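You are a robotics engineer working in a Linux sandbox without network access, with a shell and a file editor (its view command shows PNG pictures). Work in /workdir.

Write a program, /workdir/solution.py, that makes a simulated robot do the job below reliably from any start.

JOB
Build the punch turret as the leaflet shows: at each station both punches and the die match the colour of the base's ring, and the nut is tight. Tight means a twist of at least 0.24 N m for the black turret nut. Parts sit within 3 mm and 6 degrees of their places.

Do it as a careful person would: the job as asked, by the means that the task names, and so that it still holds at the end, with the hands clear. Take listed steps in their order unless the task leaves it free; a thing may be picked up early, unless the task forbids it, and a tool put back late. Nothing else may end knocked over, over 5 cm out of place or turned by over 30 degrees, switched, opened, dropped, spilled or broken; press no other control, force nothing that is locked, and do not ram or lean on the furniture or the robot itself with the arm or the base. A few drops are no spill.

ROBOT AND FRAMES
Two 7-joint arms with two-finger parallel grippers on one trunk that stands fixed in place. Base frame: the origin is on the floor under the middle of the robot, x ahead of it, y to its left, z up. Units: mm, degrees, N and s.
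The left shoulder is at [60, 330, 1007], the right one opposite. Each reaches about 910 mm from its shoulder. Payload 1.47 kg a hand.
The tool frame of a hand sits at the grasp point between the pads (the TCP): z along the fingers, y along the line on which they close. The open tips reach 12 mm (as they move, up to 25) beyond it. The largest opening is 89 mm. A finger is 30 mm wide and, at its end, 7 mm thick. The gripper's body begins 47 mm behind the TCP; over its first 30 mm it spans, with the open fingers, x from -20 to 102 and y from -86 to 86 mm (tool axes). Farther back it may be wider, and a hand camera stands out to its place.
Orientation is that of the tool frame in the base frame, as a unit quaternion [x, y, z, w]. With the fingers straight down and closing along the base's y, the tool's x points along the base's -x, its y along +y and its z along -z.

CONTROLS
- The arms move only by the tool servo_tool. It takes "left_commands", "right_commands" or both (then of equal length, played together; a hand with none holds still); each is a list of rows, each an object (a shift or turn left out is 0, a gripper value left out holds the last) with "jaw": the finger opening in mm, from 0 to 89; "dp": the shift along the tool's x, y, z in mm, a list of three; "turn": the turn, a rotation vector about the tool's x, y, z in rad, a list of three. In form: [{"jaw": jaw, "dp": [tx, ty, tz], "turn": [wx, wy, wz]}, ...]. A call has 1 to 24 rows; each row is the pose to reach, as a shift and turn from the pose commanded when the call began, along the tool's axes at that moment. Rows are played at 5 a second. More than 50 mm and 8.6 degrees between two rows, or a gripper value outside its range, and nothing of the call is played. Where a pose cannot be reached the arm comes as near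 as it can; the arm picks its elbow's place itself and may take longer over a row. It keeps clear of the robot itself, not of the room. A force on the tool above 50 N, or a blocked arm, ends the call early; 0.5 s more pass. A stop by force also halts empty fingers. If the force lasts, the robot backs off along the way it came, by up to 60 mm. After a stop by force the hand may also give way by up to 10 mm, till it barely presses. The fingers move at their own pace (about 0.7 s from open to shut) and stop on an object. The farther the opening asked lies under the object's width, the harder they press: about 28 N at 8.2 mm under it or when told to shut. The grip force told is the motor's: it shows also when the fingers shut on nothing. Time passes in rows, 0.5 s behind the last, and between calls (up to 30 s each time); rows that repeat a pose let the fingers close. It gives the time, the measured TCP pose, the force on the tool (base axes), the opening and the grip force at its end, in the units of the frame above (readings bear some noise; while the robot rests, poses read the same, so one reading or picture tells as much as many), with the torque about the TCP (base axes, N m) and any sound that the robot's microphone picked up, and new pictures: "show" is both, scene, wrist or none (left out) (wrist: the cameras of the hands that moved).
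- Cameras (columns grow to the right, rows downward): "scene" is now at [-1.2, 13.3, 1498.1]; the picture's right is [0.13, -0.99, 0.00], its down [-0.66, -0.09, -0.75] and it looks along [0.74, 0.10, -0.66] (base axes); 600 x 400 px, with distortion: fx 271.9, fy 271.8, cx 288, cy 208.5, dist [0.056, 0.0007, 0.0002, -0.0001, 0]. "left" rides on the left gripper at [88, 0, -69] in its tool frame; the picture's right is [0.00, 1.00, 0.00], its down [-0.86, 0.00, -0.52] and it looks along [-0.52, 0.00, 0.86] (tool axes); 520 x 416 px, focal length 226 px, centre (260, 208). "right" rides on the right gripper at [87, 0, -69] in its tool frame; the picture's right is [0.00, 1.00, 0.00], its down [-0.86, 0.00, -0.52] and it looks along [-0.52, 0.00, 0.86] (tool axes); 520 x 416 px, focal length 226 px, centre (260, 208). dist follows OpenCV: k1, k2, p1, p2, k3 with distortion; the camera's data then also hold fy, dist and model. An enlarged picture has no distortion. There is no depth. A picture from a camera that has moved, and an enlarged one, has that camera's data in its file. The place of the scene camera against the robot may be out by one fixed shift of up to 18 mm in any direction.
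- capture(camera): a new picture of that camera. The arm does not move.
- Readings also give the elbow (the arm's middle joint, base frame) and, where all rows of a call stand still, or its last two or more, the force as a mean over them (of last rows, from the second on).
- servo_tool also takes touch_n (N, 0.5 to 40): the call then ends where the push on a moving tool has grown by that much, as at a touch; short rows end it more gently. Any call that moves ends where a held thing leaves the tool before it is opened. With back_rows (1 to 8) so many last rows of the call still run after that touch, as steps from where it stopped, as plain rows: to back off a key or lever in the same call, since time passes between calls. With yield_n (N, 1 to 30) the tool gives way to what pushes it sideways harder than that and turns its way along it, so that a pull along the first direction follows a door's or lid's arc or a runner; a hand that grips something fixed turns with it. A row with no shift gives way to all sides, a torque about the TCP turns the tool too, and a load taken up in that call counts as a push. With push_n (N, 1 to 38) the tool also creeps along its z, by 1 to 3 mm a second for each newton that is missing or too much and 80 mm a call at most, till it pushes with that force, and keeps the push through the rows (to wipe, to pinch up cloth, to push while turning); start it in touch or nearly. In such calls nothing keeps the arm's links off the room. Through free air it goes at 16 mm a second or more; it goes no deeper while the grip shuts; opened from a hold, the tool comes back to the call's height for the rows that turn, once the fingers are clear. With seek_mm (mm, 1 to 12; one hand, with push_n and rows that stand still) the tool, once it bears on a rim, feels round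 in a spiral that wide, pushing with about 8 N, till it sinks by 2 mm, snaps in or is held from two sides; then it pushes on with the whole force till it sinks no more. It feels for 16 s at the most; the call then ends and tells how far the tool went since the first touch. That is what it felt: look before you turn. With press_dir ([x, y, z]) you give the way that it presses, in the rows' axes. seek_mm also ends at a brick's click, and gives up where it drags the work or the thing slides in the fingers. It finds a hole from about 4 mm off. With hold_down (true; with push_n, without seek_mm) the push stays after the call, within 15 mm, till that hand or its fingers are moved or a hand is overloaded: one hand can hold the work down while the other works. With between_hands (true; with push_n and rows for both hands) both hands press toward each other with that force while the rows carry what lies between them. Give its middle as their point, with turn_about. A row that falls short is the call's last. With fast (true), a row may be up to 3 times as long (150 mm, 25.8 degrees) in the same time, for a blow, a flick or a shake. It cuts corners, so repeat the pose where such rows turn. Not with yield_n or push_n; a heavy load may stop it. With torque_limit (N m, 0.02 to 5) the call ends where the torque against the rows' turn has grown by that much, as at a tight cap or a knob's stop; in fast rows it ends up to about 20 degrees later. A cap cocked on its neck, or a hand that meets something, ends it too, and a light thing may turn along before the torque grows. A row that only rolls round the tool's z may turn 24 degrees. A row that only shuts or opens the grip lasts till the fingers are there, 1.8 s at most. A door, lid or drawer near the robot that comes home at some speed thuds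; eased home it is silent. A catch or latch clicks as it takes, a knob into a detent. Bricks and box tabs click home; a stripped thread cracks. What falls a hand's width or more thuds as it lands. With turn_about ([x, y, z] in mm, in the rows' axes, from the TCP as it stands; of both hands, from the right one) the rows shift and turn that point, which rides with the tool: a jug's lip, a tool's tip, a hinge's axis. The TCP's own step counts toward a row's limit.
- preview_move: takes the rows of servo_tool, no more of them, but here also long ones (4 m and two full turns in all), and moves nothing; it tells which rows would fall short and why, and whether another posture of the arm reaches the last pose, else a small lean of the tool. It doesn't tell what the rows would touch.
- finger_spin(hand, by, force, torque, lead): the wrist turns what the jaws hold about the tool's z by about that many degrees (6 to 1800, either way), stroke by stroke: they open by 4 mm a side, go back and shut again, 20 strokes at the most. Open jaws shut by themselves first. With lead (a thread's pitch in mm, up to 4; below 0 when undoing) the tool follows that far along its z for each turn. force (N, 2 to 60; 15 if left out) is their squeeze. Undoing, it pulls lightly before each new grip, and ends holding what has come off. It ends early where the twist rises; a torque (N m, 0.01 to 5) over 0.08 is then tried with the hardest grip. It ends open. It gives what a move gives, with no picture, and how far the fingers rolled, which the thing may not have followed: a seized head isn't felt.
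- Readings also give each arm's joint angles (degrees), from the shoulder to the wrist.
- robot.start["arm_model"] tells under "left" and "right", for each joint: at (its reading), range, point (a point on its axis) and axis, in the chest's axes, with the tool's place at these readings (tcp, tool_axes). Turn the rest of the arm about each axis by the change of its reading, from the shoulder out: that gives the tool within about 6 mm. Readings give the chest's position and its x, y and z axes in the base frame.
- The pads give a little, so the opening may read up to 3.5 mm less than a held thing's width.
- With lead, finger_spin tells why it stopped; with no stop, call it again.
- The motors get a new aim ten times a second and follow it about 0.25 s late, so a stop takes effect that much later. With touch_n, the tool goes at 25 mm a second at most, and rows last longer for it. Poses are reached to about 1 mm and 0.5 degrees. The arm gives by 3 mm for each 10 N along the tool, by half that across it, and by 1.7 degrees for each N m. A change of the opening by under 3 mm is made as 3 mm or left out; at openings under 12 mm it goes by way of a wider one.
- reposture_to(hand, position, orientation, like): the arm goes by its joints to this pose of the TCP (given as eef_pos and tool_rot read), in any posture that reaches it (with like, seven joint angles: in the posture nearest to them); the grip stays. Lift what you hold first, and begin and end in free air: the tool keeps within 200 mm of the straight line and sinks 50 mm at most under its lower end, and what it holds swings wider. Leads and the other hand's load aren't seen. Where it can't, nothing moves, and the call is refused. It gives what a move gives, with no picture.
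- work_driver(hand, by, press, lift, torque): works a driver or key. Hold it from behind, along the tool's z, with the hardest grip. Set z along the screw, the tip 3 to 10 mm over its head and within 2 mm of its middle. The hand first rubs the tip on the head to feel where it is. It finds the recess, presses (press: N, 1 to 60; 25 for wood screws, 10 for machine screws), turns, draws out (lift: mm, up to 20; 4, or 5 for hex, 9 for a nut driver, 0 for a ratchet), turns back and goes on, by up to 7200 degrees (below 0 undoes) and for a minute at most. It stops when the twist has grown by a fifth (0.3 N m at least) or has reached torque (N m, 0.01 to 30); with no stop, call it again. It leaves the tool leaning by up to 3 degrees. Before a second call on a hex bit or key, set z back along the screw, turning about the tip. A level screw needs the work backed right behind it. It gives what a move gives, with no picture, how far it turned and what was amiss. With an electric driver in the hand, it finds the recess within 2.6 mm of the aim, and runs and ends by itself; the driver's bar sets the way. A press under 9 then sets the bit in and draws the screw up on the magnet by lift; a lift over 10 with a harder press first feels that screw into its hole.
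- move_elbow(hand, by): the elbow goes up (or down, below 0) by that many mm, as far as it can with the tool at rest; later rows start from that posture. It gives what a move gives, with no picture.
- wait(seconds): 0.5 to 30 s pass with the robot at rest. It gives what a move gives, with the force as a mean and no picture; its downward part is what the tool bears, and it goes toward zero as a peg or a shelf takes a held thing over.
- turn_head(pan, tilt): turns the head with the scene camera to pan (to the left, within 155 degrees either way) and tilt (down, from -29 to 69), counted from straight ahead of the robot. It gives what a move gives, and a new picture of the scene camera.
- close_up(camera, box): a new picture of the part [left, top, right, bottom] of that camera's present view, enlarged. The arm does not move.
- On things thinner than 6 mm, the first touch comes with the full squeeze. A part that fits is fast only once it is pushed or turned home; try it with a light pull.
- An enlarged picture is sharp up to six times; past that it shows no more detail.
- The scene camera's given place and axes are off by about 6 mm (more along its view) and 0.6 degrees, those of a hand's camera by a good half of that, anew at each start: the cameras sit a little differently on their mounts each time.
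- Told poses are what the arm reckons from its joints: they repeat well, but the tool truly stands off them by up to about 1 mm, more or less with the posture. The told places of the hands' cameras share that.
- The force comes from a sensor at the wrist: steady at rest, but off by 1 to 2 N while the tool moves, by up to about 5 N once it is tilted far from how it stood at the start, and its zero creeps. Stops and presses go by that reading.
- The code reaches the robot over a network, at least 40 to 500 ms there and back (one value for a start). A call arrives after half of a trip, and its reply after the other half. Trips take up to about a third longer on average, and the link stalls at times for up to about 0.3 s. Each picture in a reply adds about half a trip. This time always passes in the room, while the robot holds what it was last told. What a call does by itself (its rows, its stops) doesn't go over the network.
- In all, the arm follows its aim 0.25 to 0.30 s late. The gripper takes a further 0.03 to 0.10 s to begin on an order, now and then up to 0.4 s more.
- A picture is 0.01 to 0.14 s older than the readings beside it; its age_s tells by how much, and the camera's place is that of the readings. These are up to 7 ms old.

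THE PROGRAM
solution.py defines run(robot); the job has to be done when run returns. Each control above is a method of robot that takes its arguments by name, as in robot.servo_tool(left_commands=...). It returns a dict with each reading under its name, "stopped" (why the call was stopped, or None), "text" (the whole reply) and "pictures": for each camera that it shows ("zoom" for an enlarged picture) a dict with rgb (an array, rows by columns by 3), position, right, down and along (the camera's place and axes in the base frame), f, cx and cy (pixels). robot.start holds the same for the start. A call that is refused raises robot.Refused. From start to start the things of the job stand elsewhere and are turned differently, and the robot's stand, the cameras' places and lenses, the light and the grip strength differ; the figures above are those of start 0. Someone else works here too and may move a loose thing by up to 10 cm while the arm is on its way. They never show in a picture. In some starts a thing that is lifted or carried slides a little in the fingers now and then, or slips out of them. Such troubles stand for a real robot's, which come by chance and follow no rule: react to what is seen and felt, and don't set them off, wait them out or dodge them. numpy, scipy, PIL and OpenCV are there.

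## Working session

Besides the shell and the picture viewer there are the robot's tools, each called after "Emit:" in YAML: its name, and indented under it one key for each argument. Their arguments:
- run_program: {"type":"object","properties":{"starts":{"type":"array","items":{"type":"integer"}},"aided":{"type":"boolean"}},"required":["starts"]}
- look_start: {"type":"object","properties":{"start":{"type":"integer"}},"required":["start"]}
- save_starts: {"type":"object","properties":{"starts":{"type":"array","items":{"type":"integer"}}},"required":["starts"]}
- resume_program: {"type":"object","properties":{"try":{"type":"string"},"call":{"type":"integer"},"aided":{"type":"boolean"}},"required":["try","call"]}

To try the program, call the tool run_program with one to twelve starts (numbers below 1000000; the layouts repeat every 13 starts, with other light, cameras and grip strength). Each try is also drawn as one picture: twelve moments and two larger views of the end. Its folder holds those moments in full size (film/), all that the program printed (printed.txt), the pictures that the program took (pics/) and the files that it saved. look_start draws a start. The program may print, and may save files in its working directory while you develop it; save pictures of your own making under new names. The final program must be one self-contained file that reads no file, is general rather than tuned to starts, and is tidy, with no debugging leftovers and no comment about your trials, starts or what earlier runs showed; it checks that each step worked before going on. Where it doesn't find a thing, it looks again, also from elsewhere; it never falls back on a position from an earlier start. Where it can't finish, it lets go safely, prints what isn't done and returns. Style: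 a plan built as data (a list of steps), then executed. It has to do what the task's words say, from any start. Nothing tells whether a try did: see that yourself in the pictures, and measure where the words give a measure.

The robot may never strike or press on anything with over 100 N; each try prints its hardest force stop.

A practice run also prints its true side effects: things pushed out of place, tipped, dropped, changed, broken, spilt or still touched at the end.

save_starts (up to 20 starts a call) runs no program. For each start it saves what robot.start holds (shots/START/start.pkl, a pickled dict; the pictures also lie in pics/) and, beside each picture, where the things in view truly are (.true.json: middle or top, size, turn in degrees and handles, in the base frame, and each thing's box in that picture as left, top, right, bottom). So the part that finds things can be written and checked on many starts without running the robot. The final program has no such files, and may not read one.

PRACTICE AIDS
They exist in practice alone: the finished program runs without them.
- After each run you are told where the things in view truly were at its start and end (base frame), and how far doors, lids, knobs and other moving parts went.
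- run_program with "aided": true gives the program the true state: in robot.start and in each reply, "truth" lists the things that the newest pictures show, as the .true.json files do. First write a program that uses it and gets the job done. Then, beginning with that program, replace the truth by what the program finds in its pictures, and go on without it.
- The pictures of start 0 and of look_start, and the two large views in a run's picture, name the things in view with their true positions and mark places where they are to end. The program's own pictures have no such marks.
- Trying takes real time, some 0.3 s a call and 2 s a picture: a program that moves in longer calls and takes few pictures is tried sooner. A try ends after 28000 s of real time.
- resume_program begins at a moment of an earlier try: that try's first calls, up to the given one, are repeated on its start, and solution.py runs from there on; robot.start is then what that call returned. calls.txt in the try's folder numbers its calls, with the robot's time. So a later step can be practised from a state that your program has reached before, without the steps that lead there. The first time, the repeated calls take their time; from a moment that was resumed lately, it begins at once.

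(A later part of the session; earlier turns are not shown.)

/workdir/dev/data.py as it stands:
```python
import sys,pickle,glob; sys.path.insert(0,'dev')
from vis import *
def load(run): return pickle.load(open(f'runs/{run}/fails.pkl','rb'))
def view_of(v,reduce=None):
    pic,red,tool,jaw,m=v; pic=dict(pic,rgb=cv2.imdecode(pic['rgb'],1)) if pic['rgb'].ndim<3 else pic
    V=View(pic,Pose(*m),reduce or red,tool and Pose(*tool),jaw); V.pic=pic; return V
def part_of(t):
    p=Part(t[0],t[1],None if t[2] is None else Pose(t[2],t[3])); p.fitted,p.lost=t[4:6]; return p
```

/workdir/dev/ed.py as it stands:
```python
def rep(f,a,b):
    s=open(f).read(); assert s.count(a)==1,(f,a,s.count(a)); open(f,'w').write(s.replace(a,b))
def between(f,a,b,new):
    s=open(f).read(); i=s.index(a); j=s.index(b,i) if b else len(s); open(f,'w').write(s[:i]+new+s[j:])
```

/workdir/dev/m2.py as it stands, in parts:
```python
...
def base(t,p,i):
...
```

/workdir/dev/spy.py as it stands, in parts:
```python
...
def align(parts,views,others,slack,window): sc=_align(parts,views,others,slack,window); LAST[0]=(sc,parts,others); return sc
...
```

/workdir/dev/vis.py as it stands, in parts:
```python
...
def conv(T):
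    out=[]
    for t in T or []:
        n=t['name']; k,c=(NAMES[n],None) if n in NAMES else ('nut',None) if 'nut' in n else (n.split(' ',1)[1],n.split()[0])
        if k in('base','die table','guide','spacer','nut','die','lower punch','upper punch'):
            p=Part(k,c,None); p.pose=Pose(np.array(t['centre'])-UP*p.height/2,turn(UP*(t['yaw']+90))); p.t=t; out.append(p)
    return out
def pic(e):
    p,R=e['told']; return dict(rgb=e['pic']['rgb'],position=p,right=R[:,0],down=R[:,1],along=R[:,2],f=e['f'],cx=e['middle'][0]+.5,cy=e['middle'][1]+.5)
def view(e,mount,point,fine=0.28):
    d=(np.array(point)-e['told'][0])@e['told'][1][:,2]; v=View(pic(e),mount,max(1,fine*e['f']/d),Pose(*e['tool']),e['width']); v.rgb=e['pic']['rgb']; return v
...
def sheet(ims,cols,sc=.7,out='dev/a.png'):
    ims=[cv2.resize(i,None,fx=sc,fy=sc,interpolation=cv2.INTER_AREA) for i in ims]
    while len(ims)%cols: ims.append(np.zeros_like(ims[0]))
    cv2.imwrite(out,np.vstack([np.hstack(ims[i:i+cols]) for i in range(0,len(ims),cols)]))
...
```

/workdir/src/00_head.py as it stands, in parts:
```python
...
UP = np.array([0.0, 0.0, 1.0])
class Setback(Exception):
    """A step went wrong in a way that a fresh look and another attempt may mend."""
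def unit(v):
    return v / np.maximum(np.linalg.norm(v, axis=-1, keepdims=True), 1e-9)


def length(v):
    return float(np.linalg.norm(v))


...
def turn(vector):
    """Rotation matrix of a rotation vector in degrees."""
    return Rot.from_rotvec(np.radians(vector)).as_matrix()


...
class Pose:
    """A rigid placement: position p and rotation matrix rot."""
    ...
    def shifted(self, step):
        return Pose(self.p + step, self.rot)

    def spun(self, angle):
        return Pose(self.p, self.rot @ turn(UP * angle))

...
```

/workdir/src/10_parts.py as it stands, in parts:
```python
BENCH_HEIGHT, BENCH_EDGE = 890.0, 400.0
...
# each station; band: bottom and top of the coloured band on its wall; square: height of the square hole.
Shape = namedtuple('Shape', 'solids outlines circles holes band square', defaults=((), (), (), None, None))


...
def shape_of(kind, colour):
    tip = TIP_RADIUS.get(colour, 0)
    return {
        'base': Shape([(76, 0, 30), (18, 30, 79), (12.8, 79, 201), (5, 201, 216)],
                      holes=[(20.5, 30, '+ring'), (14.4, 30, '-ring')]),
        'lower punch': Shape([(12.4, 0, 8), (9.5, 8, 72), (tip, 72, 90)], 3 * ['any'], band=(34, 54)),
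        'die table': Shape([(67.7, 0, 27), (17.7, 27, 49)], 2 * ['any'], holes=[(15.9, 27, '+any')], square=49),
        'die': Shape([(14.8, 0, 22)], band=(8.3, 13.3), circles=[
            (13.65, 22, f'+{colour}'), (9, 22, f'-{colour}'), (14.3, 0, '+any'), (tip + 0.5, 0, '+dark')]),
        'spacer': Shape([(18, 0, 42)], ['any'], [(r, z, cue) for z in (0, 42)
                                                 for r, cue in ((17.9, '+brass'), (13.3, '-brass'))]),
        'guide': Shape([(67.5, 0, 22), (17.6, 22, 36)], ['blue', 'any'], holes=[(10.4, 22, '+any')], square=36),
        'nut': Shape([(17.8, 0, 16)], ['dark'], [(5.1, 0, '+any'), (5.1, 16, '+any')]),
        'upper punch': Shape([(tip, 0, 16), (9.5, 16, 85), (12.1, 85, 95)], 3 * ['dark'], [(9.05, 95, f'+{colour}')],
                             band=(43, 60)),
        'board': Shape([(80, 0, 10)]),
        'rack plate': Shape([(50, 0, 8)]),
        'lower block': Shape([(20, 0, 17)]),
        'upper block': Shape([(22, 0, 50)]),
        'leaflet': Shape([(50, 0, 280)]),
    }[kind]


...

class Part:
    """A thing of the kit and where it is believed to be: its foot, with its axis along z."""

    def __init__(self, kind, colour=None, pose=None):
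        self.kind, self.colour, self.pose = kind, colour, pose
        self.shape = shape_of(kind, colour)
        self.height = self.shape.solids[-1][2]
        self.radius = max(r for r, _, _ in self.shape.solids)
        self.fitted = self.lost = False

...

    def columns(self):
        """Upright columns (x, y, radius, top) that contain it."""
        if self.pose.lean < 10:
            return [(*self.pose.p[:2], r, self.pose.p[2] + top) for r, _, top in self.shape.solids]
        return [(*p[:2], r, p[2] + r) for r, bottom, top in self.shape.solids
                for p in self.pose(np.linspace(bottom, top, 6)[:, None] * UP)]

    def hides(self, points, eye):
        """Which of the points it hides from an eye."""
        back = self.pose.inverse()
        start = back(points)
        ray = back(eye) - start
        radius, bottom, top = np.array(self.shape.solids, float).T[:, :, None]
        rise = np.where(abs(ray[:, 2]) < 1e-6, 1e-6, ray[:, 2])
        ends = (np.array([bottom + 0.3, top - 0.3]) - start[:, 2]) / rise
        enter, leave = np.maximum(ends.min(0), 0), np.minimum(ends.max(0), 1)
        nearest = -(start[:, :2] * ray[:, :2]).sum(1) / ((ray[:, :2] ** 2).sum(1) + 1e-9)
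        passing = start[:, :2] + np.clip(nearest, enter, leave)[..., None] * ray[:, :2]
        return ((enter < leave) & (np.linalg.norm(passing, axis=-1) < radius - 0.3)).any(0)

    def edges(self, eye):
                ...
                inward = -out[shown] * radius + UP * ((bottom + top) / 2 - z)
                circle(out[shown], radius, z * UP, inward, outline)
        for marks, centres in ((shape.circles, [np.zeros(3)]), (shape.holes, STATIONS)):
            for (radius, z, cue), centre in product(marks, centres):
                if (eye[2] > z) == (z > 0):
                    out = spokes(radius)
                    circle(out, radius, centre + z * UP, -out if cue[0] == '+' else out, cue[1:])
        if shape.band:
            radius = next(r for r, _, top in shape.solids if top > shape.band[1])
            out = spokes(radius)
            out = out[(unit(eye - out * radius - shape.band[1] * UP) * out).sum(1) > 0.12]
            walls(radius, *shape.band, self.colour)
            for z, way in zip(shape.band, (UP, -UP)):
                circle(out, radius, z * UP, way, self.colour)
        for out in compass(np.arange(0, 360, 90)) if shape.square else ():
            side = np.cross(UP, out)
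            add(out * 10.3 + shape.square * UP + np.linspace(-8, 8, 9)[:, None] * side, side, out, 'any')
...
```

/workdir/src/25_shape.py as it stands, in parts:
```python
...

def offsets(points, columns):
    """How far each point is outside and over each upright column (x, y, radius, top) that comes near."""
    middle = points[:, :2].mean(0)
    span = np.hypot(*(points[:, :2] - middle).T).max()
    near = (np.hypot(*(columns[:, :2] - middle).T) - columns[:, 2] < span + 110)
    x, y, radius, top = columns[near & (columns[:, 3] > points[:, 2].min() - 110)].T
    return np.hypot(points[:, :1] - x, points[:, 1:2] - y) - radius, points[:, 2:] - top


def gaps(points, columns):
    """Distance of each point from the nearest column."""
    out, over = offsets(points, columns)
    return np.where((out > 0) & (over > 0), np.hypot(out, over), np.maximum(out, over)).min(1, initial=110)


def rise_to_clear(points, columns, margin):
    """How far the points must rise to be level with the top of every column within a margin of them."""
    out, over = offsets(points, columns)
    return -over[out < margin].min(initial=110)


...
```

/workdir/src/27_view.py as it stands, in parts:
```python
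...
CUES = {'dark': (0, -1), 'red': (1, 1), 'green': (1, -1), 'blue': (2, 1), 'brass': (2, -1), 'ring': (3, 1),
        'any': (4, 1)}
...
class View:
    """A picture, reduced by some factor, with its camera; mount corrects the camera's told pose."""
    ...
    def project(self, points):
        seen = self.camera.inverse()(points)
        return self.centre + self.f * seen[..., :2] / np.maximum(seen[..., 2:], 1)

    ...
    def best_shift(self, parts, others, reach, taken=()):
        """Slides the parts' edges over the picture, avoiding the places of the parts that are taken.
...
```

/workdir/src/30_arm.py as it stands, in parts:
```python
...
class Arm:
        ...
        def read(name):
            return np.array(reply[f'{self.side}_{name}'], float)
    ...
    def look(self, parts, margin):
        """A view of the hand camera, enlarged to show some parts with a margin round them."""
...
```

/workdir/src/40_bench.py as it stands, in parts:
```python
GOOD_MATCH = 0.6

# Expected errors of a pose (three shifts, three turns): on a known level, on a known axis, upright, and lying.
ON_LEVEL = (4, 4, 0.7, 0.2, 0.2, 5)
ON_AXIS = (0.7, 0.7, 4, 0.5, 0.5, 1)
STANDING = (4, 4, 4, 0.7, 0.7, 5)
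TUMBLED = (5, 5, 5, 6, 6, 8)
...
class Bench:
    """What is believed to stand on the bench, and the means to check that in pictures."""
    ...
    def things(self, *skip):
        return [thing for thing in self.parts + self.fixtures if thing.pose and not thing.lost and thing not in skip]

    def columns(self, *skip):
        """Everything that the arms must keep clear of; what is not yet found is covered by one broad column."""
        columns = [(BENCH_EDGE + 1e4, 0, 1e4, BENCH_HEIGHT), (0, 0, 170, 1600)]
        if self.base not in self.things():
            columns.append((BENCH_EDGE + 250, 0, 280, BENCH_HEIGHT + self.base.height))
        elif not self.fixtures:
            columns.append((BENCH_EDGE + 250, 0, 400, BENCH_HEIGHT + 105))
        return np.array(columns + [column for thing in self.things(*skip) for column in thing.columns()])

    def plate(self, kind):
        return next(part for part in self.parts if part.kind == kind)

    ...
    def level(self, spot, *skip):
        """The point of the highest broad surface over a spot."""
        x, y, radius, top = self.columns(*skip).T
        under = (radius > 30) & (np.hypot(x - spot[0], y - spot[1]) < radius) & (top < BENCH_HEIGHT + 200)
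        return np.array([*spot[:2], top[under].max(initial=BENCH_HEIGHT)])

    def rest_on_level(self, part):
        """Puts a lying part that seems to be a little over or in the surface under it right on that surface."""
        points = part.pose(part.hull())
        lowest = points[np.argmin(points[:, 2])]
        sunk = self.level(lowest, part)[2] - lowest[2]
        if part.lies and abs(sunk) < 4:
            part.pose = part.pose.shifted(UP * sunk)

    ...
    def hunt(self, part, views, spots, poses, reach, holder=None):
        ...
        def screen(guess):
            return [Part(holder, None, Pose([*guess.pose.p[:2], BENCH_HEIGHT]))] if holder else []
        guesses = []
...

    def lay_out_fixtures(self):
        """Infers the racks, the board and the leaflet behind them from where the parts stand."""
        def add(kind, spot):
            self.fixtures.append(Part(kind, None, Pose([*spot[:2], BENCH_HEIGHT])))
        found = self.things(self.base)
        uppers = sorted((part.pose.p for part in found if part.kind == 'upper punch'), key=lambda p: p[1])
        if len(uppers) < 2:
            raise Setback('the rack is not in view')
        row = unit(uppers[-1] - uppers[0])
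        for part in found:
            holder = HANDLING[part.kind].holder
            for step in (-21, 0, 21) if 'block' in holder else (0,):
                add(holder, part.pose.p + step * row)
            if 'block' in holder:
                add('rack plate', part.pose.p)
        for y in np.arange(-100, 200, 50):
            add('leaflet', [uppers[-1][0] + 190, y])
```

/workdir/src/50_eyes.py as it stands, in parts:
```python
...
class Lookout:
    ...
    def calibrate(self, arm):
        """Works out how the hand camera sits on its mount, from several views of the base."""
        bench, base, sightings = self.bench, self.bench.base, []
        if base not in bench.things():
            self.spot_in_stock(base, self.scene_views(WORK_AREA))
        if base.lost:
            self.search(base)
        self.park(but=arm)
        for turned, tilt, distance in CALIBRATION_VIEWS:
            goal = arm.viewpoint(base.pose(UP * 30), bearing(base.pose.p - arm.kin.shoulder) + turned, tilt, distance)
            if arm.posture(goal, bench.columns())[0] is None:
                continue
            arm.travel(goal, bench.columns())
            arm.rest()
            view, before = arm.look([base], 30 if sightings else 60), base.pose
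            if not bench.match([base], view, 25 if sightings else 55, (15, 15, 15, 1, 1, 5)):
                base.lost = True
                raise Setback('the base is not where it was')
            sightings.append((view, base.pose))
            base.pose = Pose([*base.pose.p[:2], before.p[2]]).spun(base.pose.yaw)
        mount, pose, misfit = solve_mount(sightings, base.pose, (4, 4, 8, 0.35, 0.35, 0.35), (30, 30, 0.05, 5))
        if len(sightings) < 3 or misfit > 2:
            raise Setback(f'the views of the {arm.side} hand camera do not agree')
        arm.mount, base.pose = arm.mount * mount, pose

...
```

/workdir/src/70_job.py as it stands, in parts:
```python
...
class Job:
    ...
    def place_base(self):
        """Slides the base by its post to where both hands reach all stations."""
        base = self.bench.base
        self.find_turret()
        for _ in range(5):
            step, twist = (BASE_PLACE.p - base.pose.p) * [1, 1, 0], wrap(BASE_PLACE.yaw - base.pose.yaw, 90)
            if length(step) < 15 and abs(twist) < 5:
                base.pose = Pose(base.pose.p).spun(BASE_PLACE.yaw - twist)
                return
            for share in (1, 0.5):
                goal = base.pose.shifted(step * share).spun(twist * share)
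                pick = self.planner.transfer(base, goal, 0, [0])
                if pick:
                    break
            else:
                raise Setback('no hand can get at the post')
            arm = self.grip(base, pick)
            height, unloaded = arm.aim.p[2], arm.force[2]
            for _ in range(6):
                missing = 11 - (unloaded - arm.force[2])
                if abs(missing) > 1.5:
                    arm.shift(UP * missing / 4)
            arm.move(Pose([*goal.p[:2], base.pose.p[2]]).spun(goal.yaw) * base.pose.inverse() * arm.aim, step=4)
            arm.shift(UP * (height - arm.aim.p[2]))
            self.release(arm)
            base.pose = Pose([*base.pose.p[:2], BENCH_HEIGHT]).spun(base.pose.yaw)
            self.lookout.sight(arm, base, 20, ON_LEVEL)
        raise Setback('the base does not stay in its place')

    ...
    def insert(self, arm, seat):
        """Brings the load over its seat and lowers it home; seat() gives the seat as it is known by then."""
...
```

```bash
cd /workdir; cp -r src dev/src_v1; cat > dev/e1.py <<'E'
import sys; sys.path.insert(0,'dev')
from ed import *
f='src/10_parts.py'
rep(f,"""Shape = namedtuple('Shape', 'solids outlines circles holes band square', defaults=((), (), (), None, None))
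""","""Shape = namedtuple('Shape', 'solids outlines circles holes band square', defaults=((), (), (), None, None))
""")
rep(f,"""        'lower punch': Shape([(12.4, 0, 8), (9.5, 8, 72), (tip, 72, 90)], 3 * ['any'], band=(34, 54)),
""","""        'lower punch': Shape([(12.4, 0, 10), (9.5, 18, 71), (tip, 76, 90), (8.3, 10, 18), (tip + 2, 71, 74)],
                             3 * ['any'], band=(34, 54)),
""")
between(f,"        'board': Shape([(80","    }[kind]","")
rep(f,"self.height = self.shape.solids[-1][2]","self.height = max(top for _, _, top in self.shape.solids)")
between(f,"    def columns(self):","    def hides(self",'''    def columns(self):
        """Upright columns that contain it."""
        if self.pose.lean < 10:
            return [column(self.pose.p, self.pose.p[2] + top, r) for r, _, top in self.shape.solids]
        return [column(p, p[2] + r, r) for r, bottom, top in self.shape.solids
                for p in self.pose(np.linspace(bottom, top, int((top - bottom) / r) + 2)[:, None] * UP)]

''')
rep(f,"radius = next(r for r, _, top in shape.solids if top > shape.band[1])","radius = next(r for r, bottom, top in shape.solids if bottom < shape.band[1] < top)")
s=open(f).read()+'''

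class Fixture:
    """A box that stays where it is: the board, the pieces of the rack, or the leaflet."""
    SIZES = {'board': (420, 170, 10), 'rack plate': (240, 260, 8), 'lower block': (44, 260, 17),
             'upper block': (44, 260, 50), 'leaflet': (0, 420, 297)}
    colour = None
    fitted = lost = False

    def __init__(self, kind, pose):
        self.kind, self.pose, self.size = kind, pose, np.array(self.SIZES[kind], float)

    def at(self, pose):
        return Fixture(self.kind, pose)

    @property
    def middle(self):
        return self.pose(UP * self.size[2] / 2)

    def columns(self):
        """Upright columns that contain it: one, or a flight of them if it leans."""
        steps = self.pose(np.linspace(0, self.size[2], 7 if self.pose.lean > 1 else 2)[:, None] * UP)
        return [column((a + b) / 2, b[2], 0, (self.size[0] + length((b - a)[:2])) / 2, self.size[1] / 2, self.pose.yaw)
                for a, b in zip(steps, steps[1:])]

    def hides(self, points, eye):
        """Which of the points it hides from an eye."""
        start, end = ((np.asarray(p) - self.middle) @ self.pose.rot for p in (points, eye))
        half = np.maximum(self.size / 2 - 0.3, 0)
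        ends = (np.array([-half, half])[:, None] - start) / (end - start + 1e-9)
        return np.maximum(ends.min(0).max(1), 0) < np.minimum(ends.max(0).min(1), 1)

    def edges(self, eye):
        """The outline of its front, in the form of Part.edges."""
        corners = self.pose(self.size * [(-0.5, -0.5, 0), (-0.5, 0.5, 0), (-0.5, 0.5, 1), (-0.5, -0.5, 1)])
        return np.array([(*point, *unit(b - a), *unit(self.middle - point), CUES['any'][0])
                         for a, b in zip(corners, np.roll(corners, 1, 0)) for point in np.linspace(a, b, 40)])
'''
open(f,'w').write(s)
rep(f,'''class Part:
''','''def column(centre, top, radius, half_length=0, half_width=0, yaw=0):
    """An obstacle that reaches up to some height, within a radius of a rectangle."""
    return centre[0], centre[1], top, radius, half_length, half_width, np.radians(yaw)


class Part:
''')
f='src/25_shape.py'
between(f,"def offsets(","def gaps(",'''def higher_than(columns, height):
    return columns[columns[:, 2] > height]


def offsets(points, columns):
    """How far each point is outside and over each column that comes near."""
    middle = points[:, :2].mean(0)
    span = np.hypot(*(points[:, :2] - middle).T).max()
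    near = np.hypot(*(columns[:, :2] - middle).T) - columns[:, 3:6].sum(1) < span + 110
    x, y, top, radius, *half, yaw = np.float32(higher_than(columns[near], points[:, 2].min() - 110).T)
    px, py, pz = np.float32(points.T[:, :, None])
    along = abs((px - x) * np.cos(yaw) + (py - y) * np.sin(yaw)) - half[0]
    across = abs((py - y) * np.cos(yaw) - (px - x) * np.sin(yaw)) - half[1]
    return from_corner(along, across) - radius, pz - top


def from_corner(a, b):
    """Signed distance from the quadrant in which both coordinates are negative."""
    return np.sqrt(np.maximum(a, 0) ** 2 + np.maximum(b, 0) ** 2) + np.minimum(np.maximum(a, b), 0)


''')
rep(f,"""    out, over = offsets(points, columns)
    return np.where((out > 0) & (over > 0), np.hypot(out, over), np.maximum(out, over)).min(1, initial=110)
""","""    return from_corner(*offsets(points, columns)).min(1, initial=110)
""")
rep(f,"return -over[out < margin].min(initial=110)","return -float(over[out < margin].min(initial=110))")
f='src/40_bench.py'
between(f,"        columns = [(BENCH_EDGE + 1e4","    def plate(",'''        columns = [column((BENCH_EDGE + 1000, 0), BENCH_HEIGHT, 0, 1000, 2000), column((0, 0), 1600, 170)]
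        if self.base not in self.things():
            columns.append(column((BENCH_EDGE + 250, 0), BENCH_HEIGHT + self.base.height, 280))
        elif not self.fixtures:
            columns.append(column((BENCH_EDGE + 250, 0), BENCH_HEIGHT + 105, 400))
        return np.array(columns + [each for thing in self.things(*skip) for each in thing.columns()])

''')
between(f,"        x, y, radius, top = self.columns(*skip).T","    def rest_on_level",'''        columns = self.columns(*skip)
        broad = columns[(columns[:, 3:6].max(1) > 30) & (columns[:, 2] < BENCH_HEIGHT + 200)]
        point = np.array([*spot[:2], BENCH_HEIGHT])
        return point + UP * max(0, rise_to_clear(point[None], broad, 0))

''')
rep(f,"return [Part(holder, None, Pose([*guess.pose.p[:2], BENCH_HEIGHT]))] if holder else []","return [Fixture(holder, Pose([*guess.pose.p[:2], BENCH_HEIGHT]))] if holder else []")
between(f,"    def lay_out_fixtures",None,'''    def holder_pose(self, slots):
        """Where a holder must stand for most of the parts to be in its slots."""
        found = [(np.array(slots[part.kind]), part.pose.p[:2]) for part in self.things() if part.kind in slots]
        if len(found) < 2:
            raise Setback('the board or the rack is not in view')

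        def misfit(x):
            spin = turn(UP * x[2])[:2, :2]
            return np.concatenate([min(places @ spin.T + x[:2] - p, key=length) for places, p in found])
        start = np.mean([p - places.mean(0) for places, p in found], 0)
        x, y, yaw = least_squares(misfit, [*start, 0], loss='cauchy', f_scale=3).x
        return Pose([x, y, BENCH_HEIGHT]).spun(yaw)

    def lay_out_fixtures(self, view):
        """Infers the board and the rack from where the parts stand, and finds the leaflet behind them in a view."""
        board, rack = self.holder_pose(BOARD_SLOTS), self.holder_pose(RACK_SLOTS)
        self.fixtures = [Fixture('board', board), Fixture('rack plate', rack), Fixture('lower block', rack),
                         Fixture('upper block', rack * Pose([RACK_SLOTS['upper punch'][0][0], 0, 0]))]
        trials = []
        for x, yaw in product(rack.p[0] + np.arange(190, 400, 40), np.arange(-12, 13, 2)):
            leaflet = Fixture('leaflet', Pose([x, 0, BENCH_HEIGHT], turn(UP * yaw) @ turn([0, LEAFLET_LEAN, 0])))
            score, shift = view.best_shift([leaflet], [], 80)
            trials.append((score, leaflet.at(leaflet.pose.shifted(shift))))
        best = [leaflet for _, leaflet in sorted(trials, key=lambda trial: -trial[0])[:10]]
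        self.fixtures.append(max(best, key=lambda leaflet: align([leaflet], [view], [], (20, 20, 1, 0.2, 1, 3), 8)))
''')
rep(f,"GOOD_MATCH = 0.6\n","""GOOD_MATCH = 0.6
LEAFLET_LEAN = 23
BOARD_SLOTS = {'die table': [(-135, 0)], 'guide': [(35, 0)], 'spacer': [(170, -40)], 'nut': [(170, 40)]}
RACK_SLOTS = {kind: [(x, y) for y in (-93, -31, 31, 93)]
              for kind, x in (('die', -75), ('lower punch', 0), ('upper punch', 85))}
""")
f='src/50_eyes.py'
rep(f,"base.pose = Pose([*base.pose.p[:2], before.p[2]]).spun(base.pose.yaw)","base.pose = Pose([*base.pose.p[:2], BENCH_HEIGHT]).spun(base.pose.yaw)")
rep(f,"view, before = arm.look([base], 30 if sightings else 60), base.pose","view = arm.look([base], 30 if sightings else 60)")
E
python3 dev/e1.py; cat > dev/f2.py <<'E'
import sys; sys.path.insert(0,'dev')
from data import *
import json,time
ims=[]
for n in range(13):
    S=start(n); pic=S['pictures']['scene']; big=dict(pic); c=json.load(open(f'shots/{n}/pics/000_scene.json'))
    K=np.array([[c['f'],0,c['cx']],[0,c['f'],c['cy']],[0,0,1]]); big['rgb']=cv2.undistort(pic['rgb'],K,np.array(c['dist']))
    v=View(big,Pose([0,0,0])); T={}
    for f in glob.glob(f'shots/{n}/pics/*.true.json'):
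        for t in json.load(open(f))['things']: T[tuple(t['centre'])]=t
    B=Bench(); B.parts=conv(T.values()); t0=time.time(); B.lay_out_fixtures(v)
    print(n,[(f.kind,f.pose.p[:2].round(),round(f.pose.yaw,1)) for f in B.fixtures if f.kind in('board','rack plate','leaflet')],round(B.fixtures[-1].pose.lean),round(time.time()-t0,1))
    im=cv2.resize(big['rgb'][...,::-1],None,fx=2,fy=2,interpolation=cv2.INTER_CUBIC)
    for F in B.fixtures:
        C=F.pose(F.size*([(-0.5, -0.5, 0), (-0.5, 0.5, 0), (-0.5, 0.5, 1), (-0.5, -0.5, 1)] if F.kind=='leaflet' else [(-.5,-.5,1),(-.5,.5,1),(.5,.5,1),(.5,-.5,1)]))
        cv2.polylines(im,[np.int32((v.project(C)+.5)*2)],True,(0,255,255),1)
    u=np.int32(v.project(np.array([750,0,950]))*2); ims.append(cv2.getRectSubPix(im,(520,400),(float(u[0]),float(u[1]))))
sheet(ims,5,.6)
E
python3 dev/f2.py
```

```text
0 [('board', array([680., 332.]), np.float64(-5.7)), ('rack plate', array([ 583., -183.]), np.float64(-8.3)), ('leaflet', array([832.,  -2.]), np.float64(-10.6))] 23 0.6
1 [('board', array([679., 340.]), np.float64(3.4)), ('rack plate', array([ 573., -185.]), np.float64(12.0)), ('leaflet', array([810., -49.]), np.float64(-5.7))] 23 0.5
2 [('board', array([648., 313.]), np.float64(2.8)), ('rack plate', array([ 592., -168.]), np.float64(2.3)), ('leaflet', array([918., -62.]), np.float64(5.6))] 23 0.5
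3 [('board', array([683., 334.]), np.float64(-5.1)), ('rack plate', array([ 572., -181.]), np.float64(-5.4)), ('leaflet', array([861., -43.]), np.float64(-2.6))] 23 0.6
4 [('board', array([683., 320.]), np.float64(-8.0)), ('rack plate', array([ 573., -174.]), np.float64(-0.5)), ('leaflet', array([942., -36.]), np.float64(-3.9))] 23 0.5
5 [('board', array([698., 323.]), np.float64(2.8)), ('rack plate', array([ 565., -177.]), np.float64(2.4)), ('leaflet', array([837., -81.]), np.float64(-11.4))] 23 0.5
6 [('board', array([660., 342.]), np.float64(9.0)), ('rack plate', array([ 559., -155.]), np.float64(2.2)), ('leaflet', array([950., -37.]), np.float64(2.7))] 23 0.5
7 [('board', array([698., 341.]), np.float64(6.2)), ('rack plate', array([ 593., -163.]), np.float64(-13.5)), ('leaflet', array([845., -34.]), np.float64(0.9))] 23 0.5
8 [('board', array([684., 293.]), np.float64(-0.2)), ('rack plate', array([ 597., -166.]), np.float64(-19.2)), ('leaflet', array([899., -36.]), np.float64(4.1))] 23 0.5
9 [('board', array([641., 314.]), np.float64(3.0)), ('rack plate', array([ 570., -194.]), np.float64(-2.3)), ('leaflet', array([839., -40.]), np.float64(11.2))] 23 0.5
10 [('board', array([676., 347.]), np.float64(-10.4)), ('rack plate', array([ 590., -146.]), np.float64(8.4)), ('leaflet', array([865., -59.]), np.float64(12.9))] 23 0.5
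11 [('board', array([647., 347.]), np.float64(3.2)), ('rack plate', array([ 593., -164.]), np.float64(-0.3)), ('leaflet', array([886.,   2.]), np.float64(7.4))] 23 0.5
12 [('board', array([654., 344.]), np.float64(9.3)), ('rack plate', array([ 584., -175.]), np.float64(15.0)), ('leaflet', array([902., -31.]), np.float64(3.0))] 23 0.5
```

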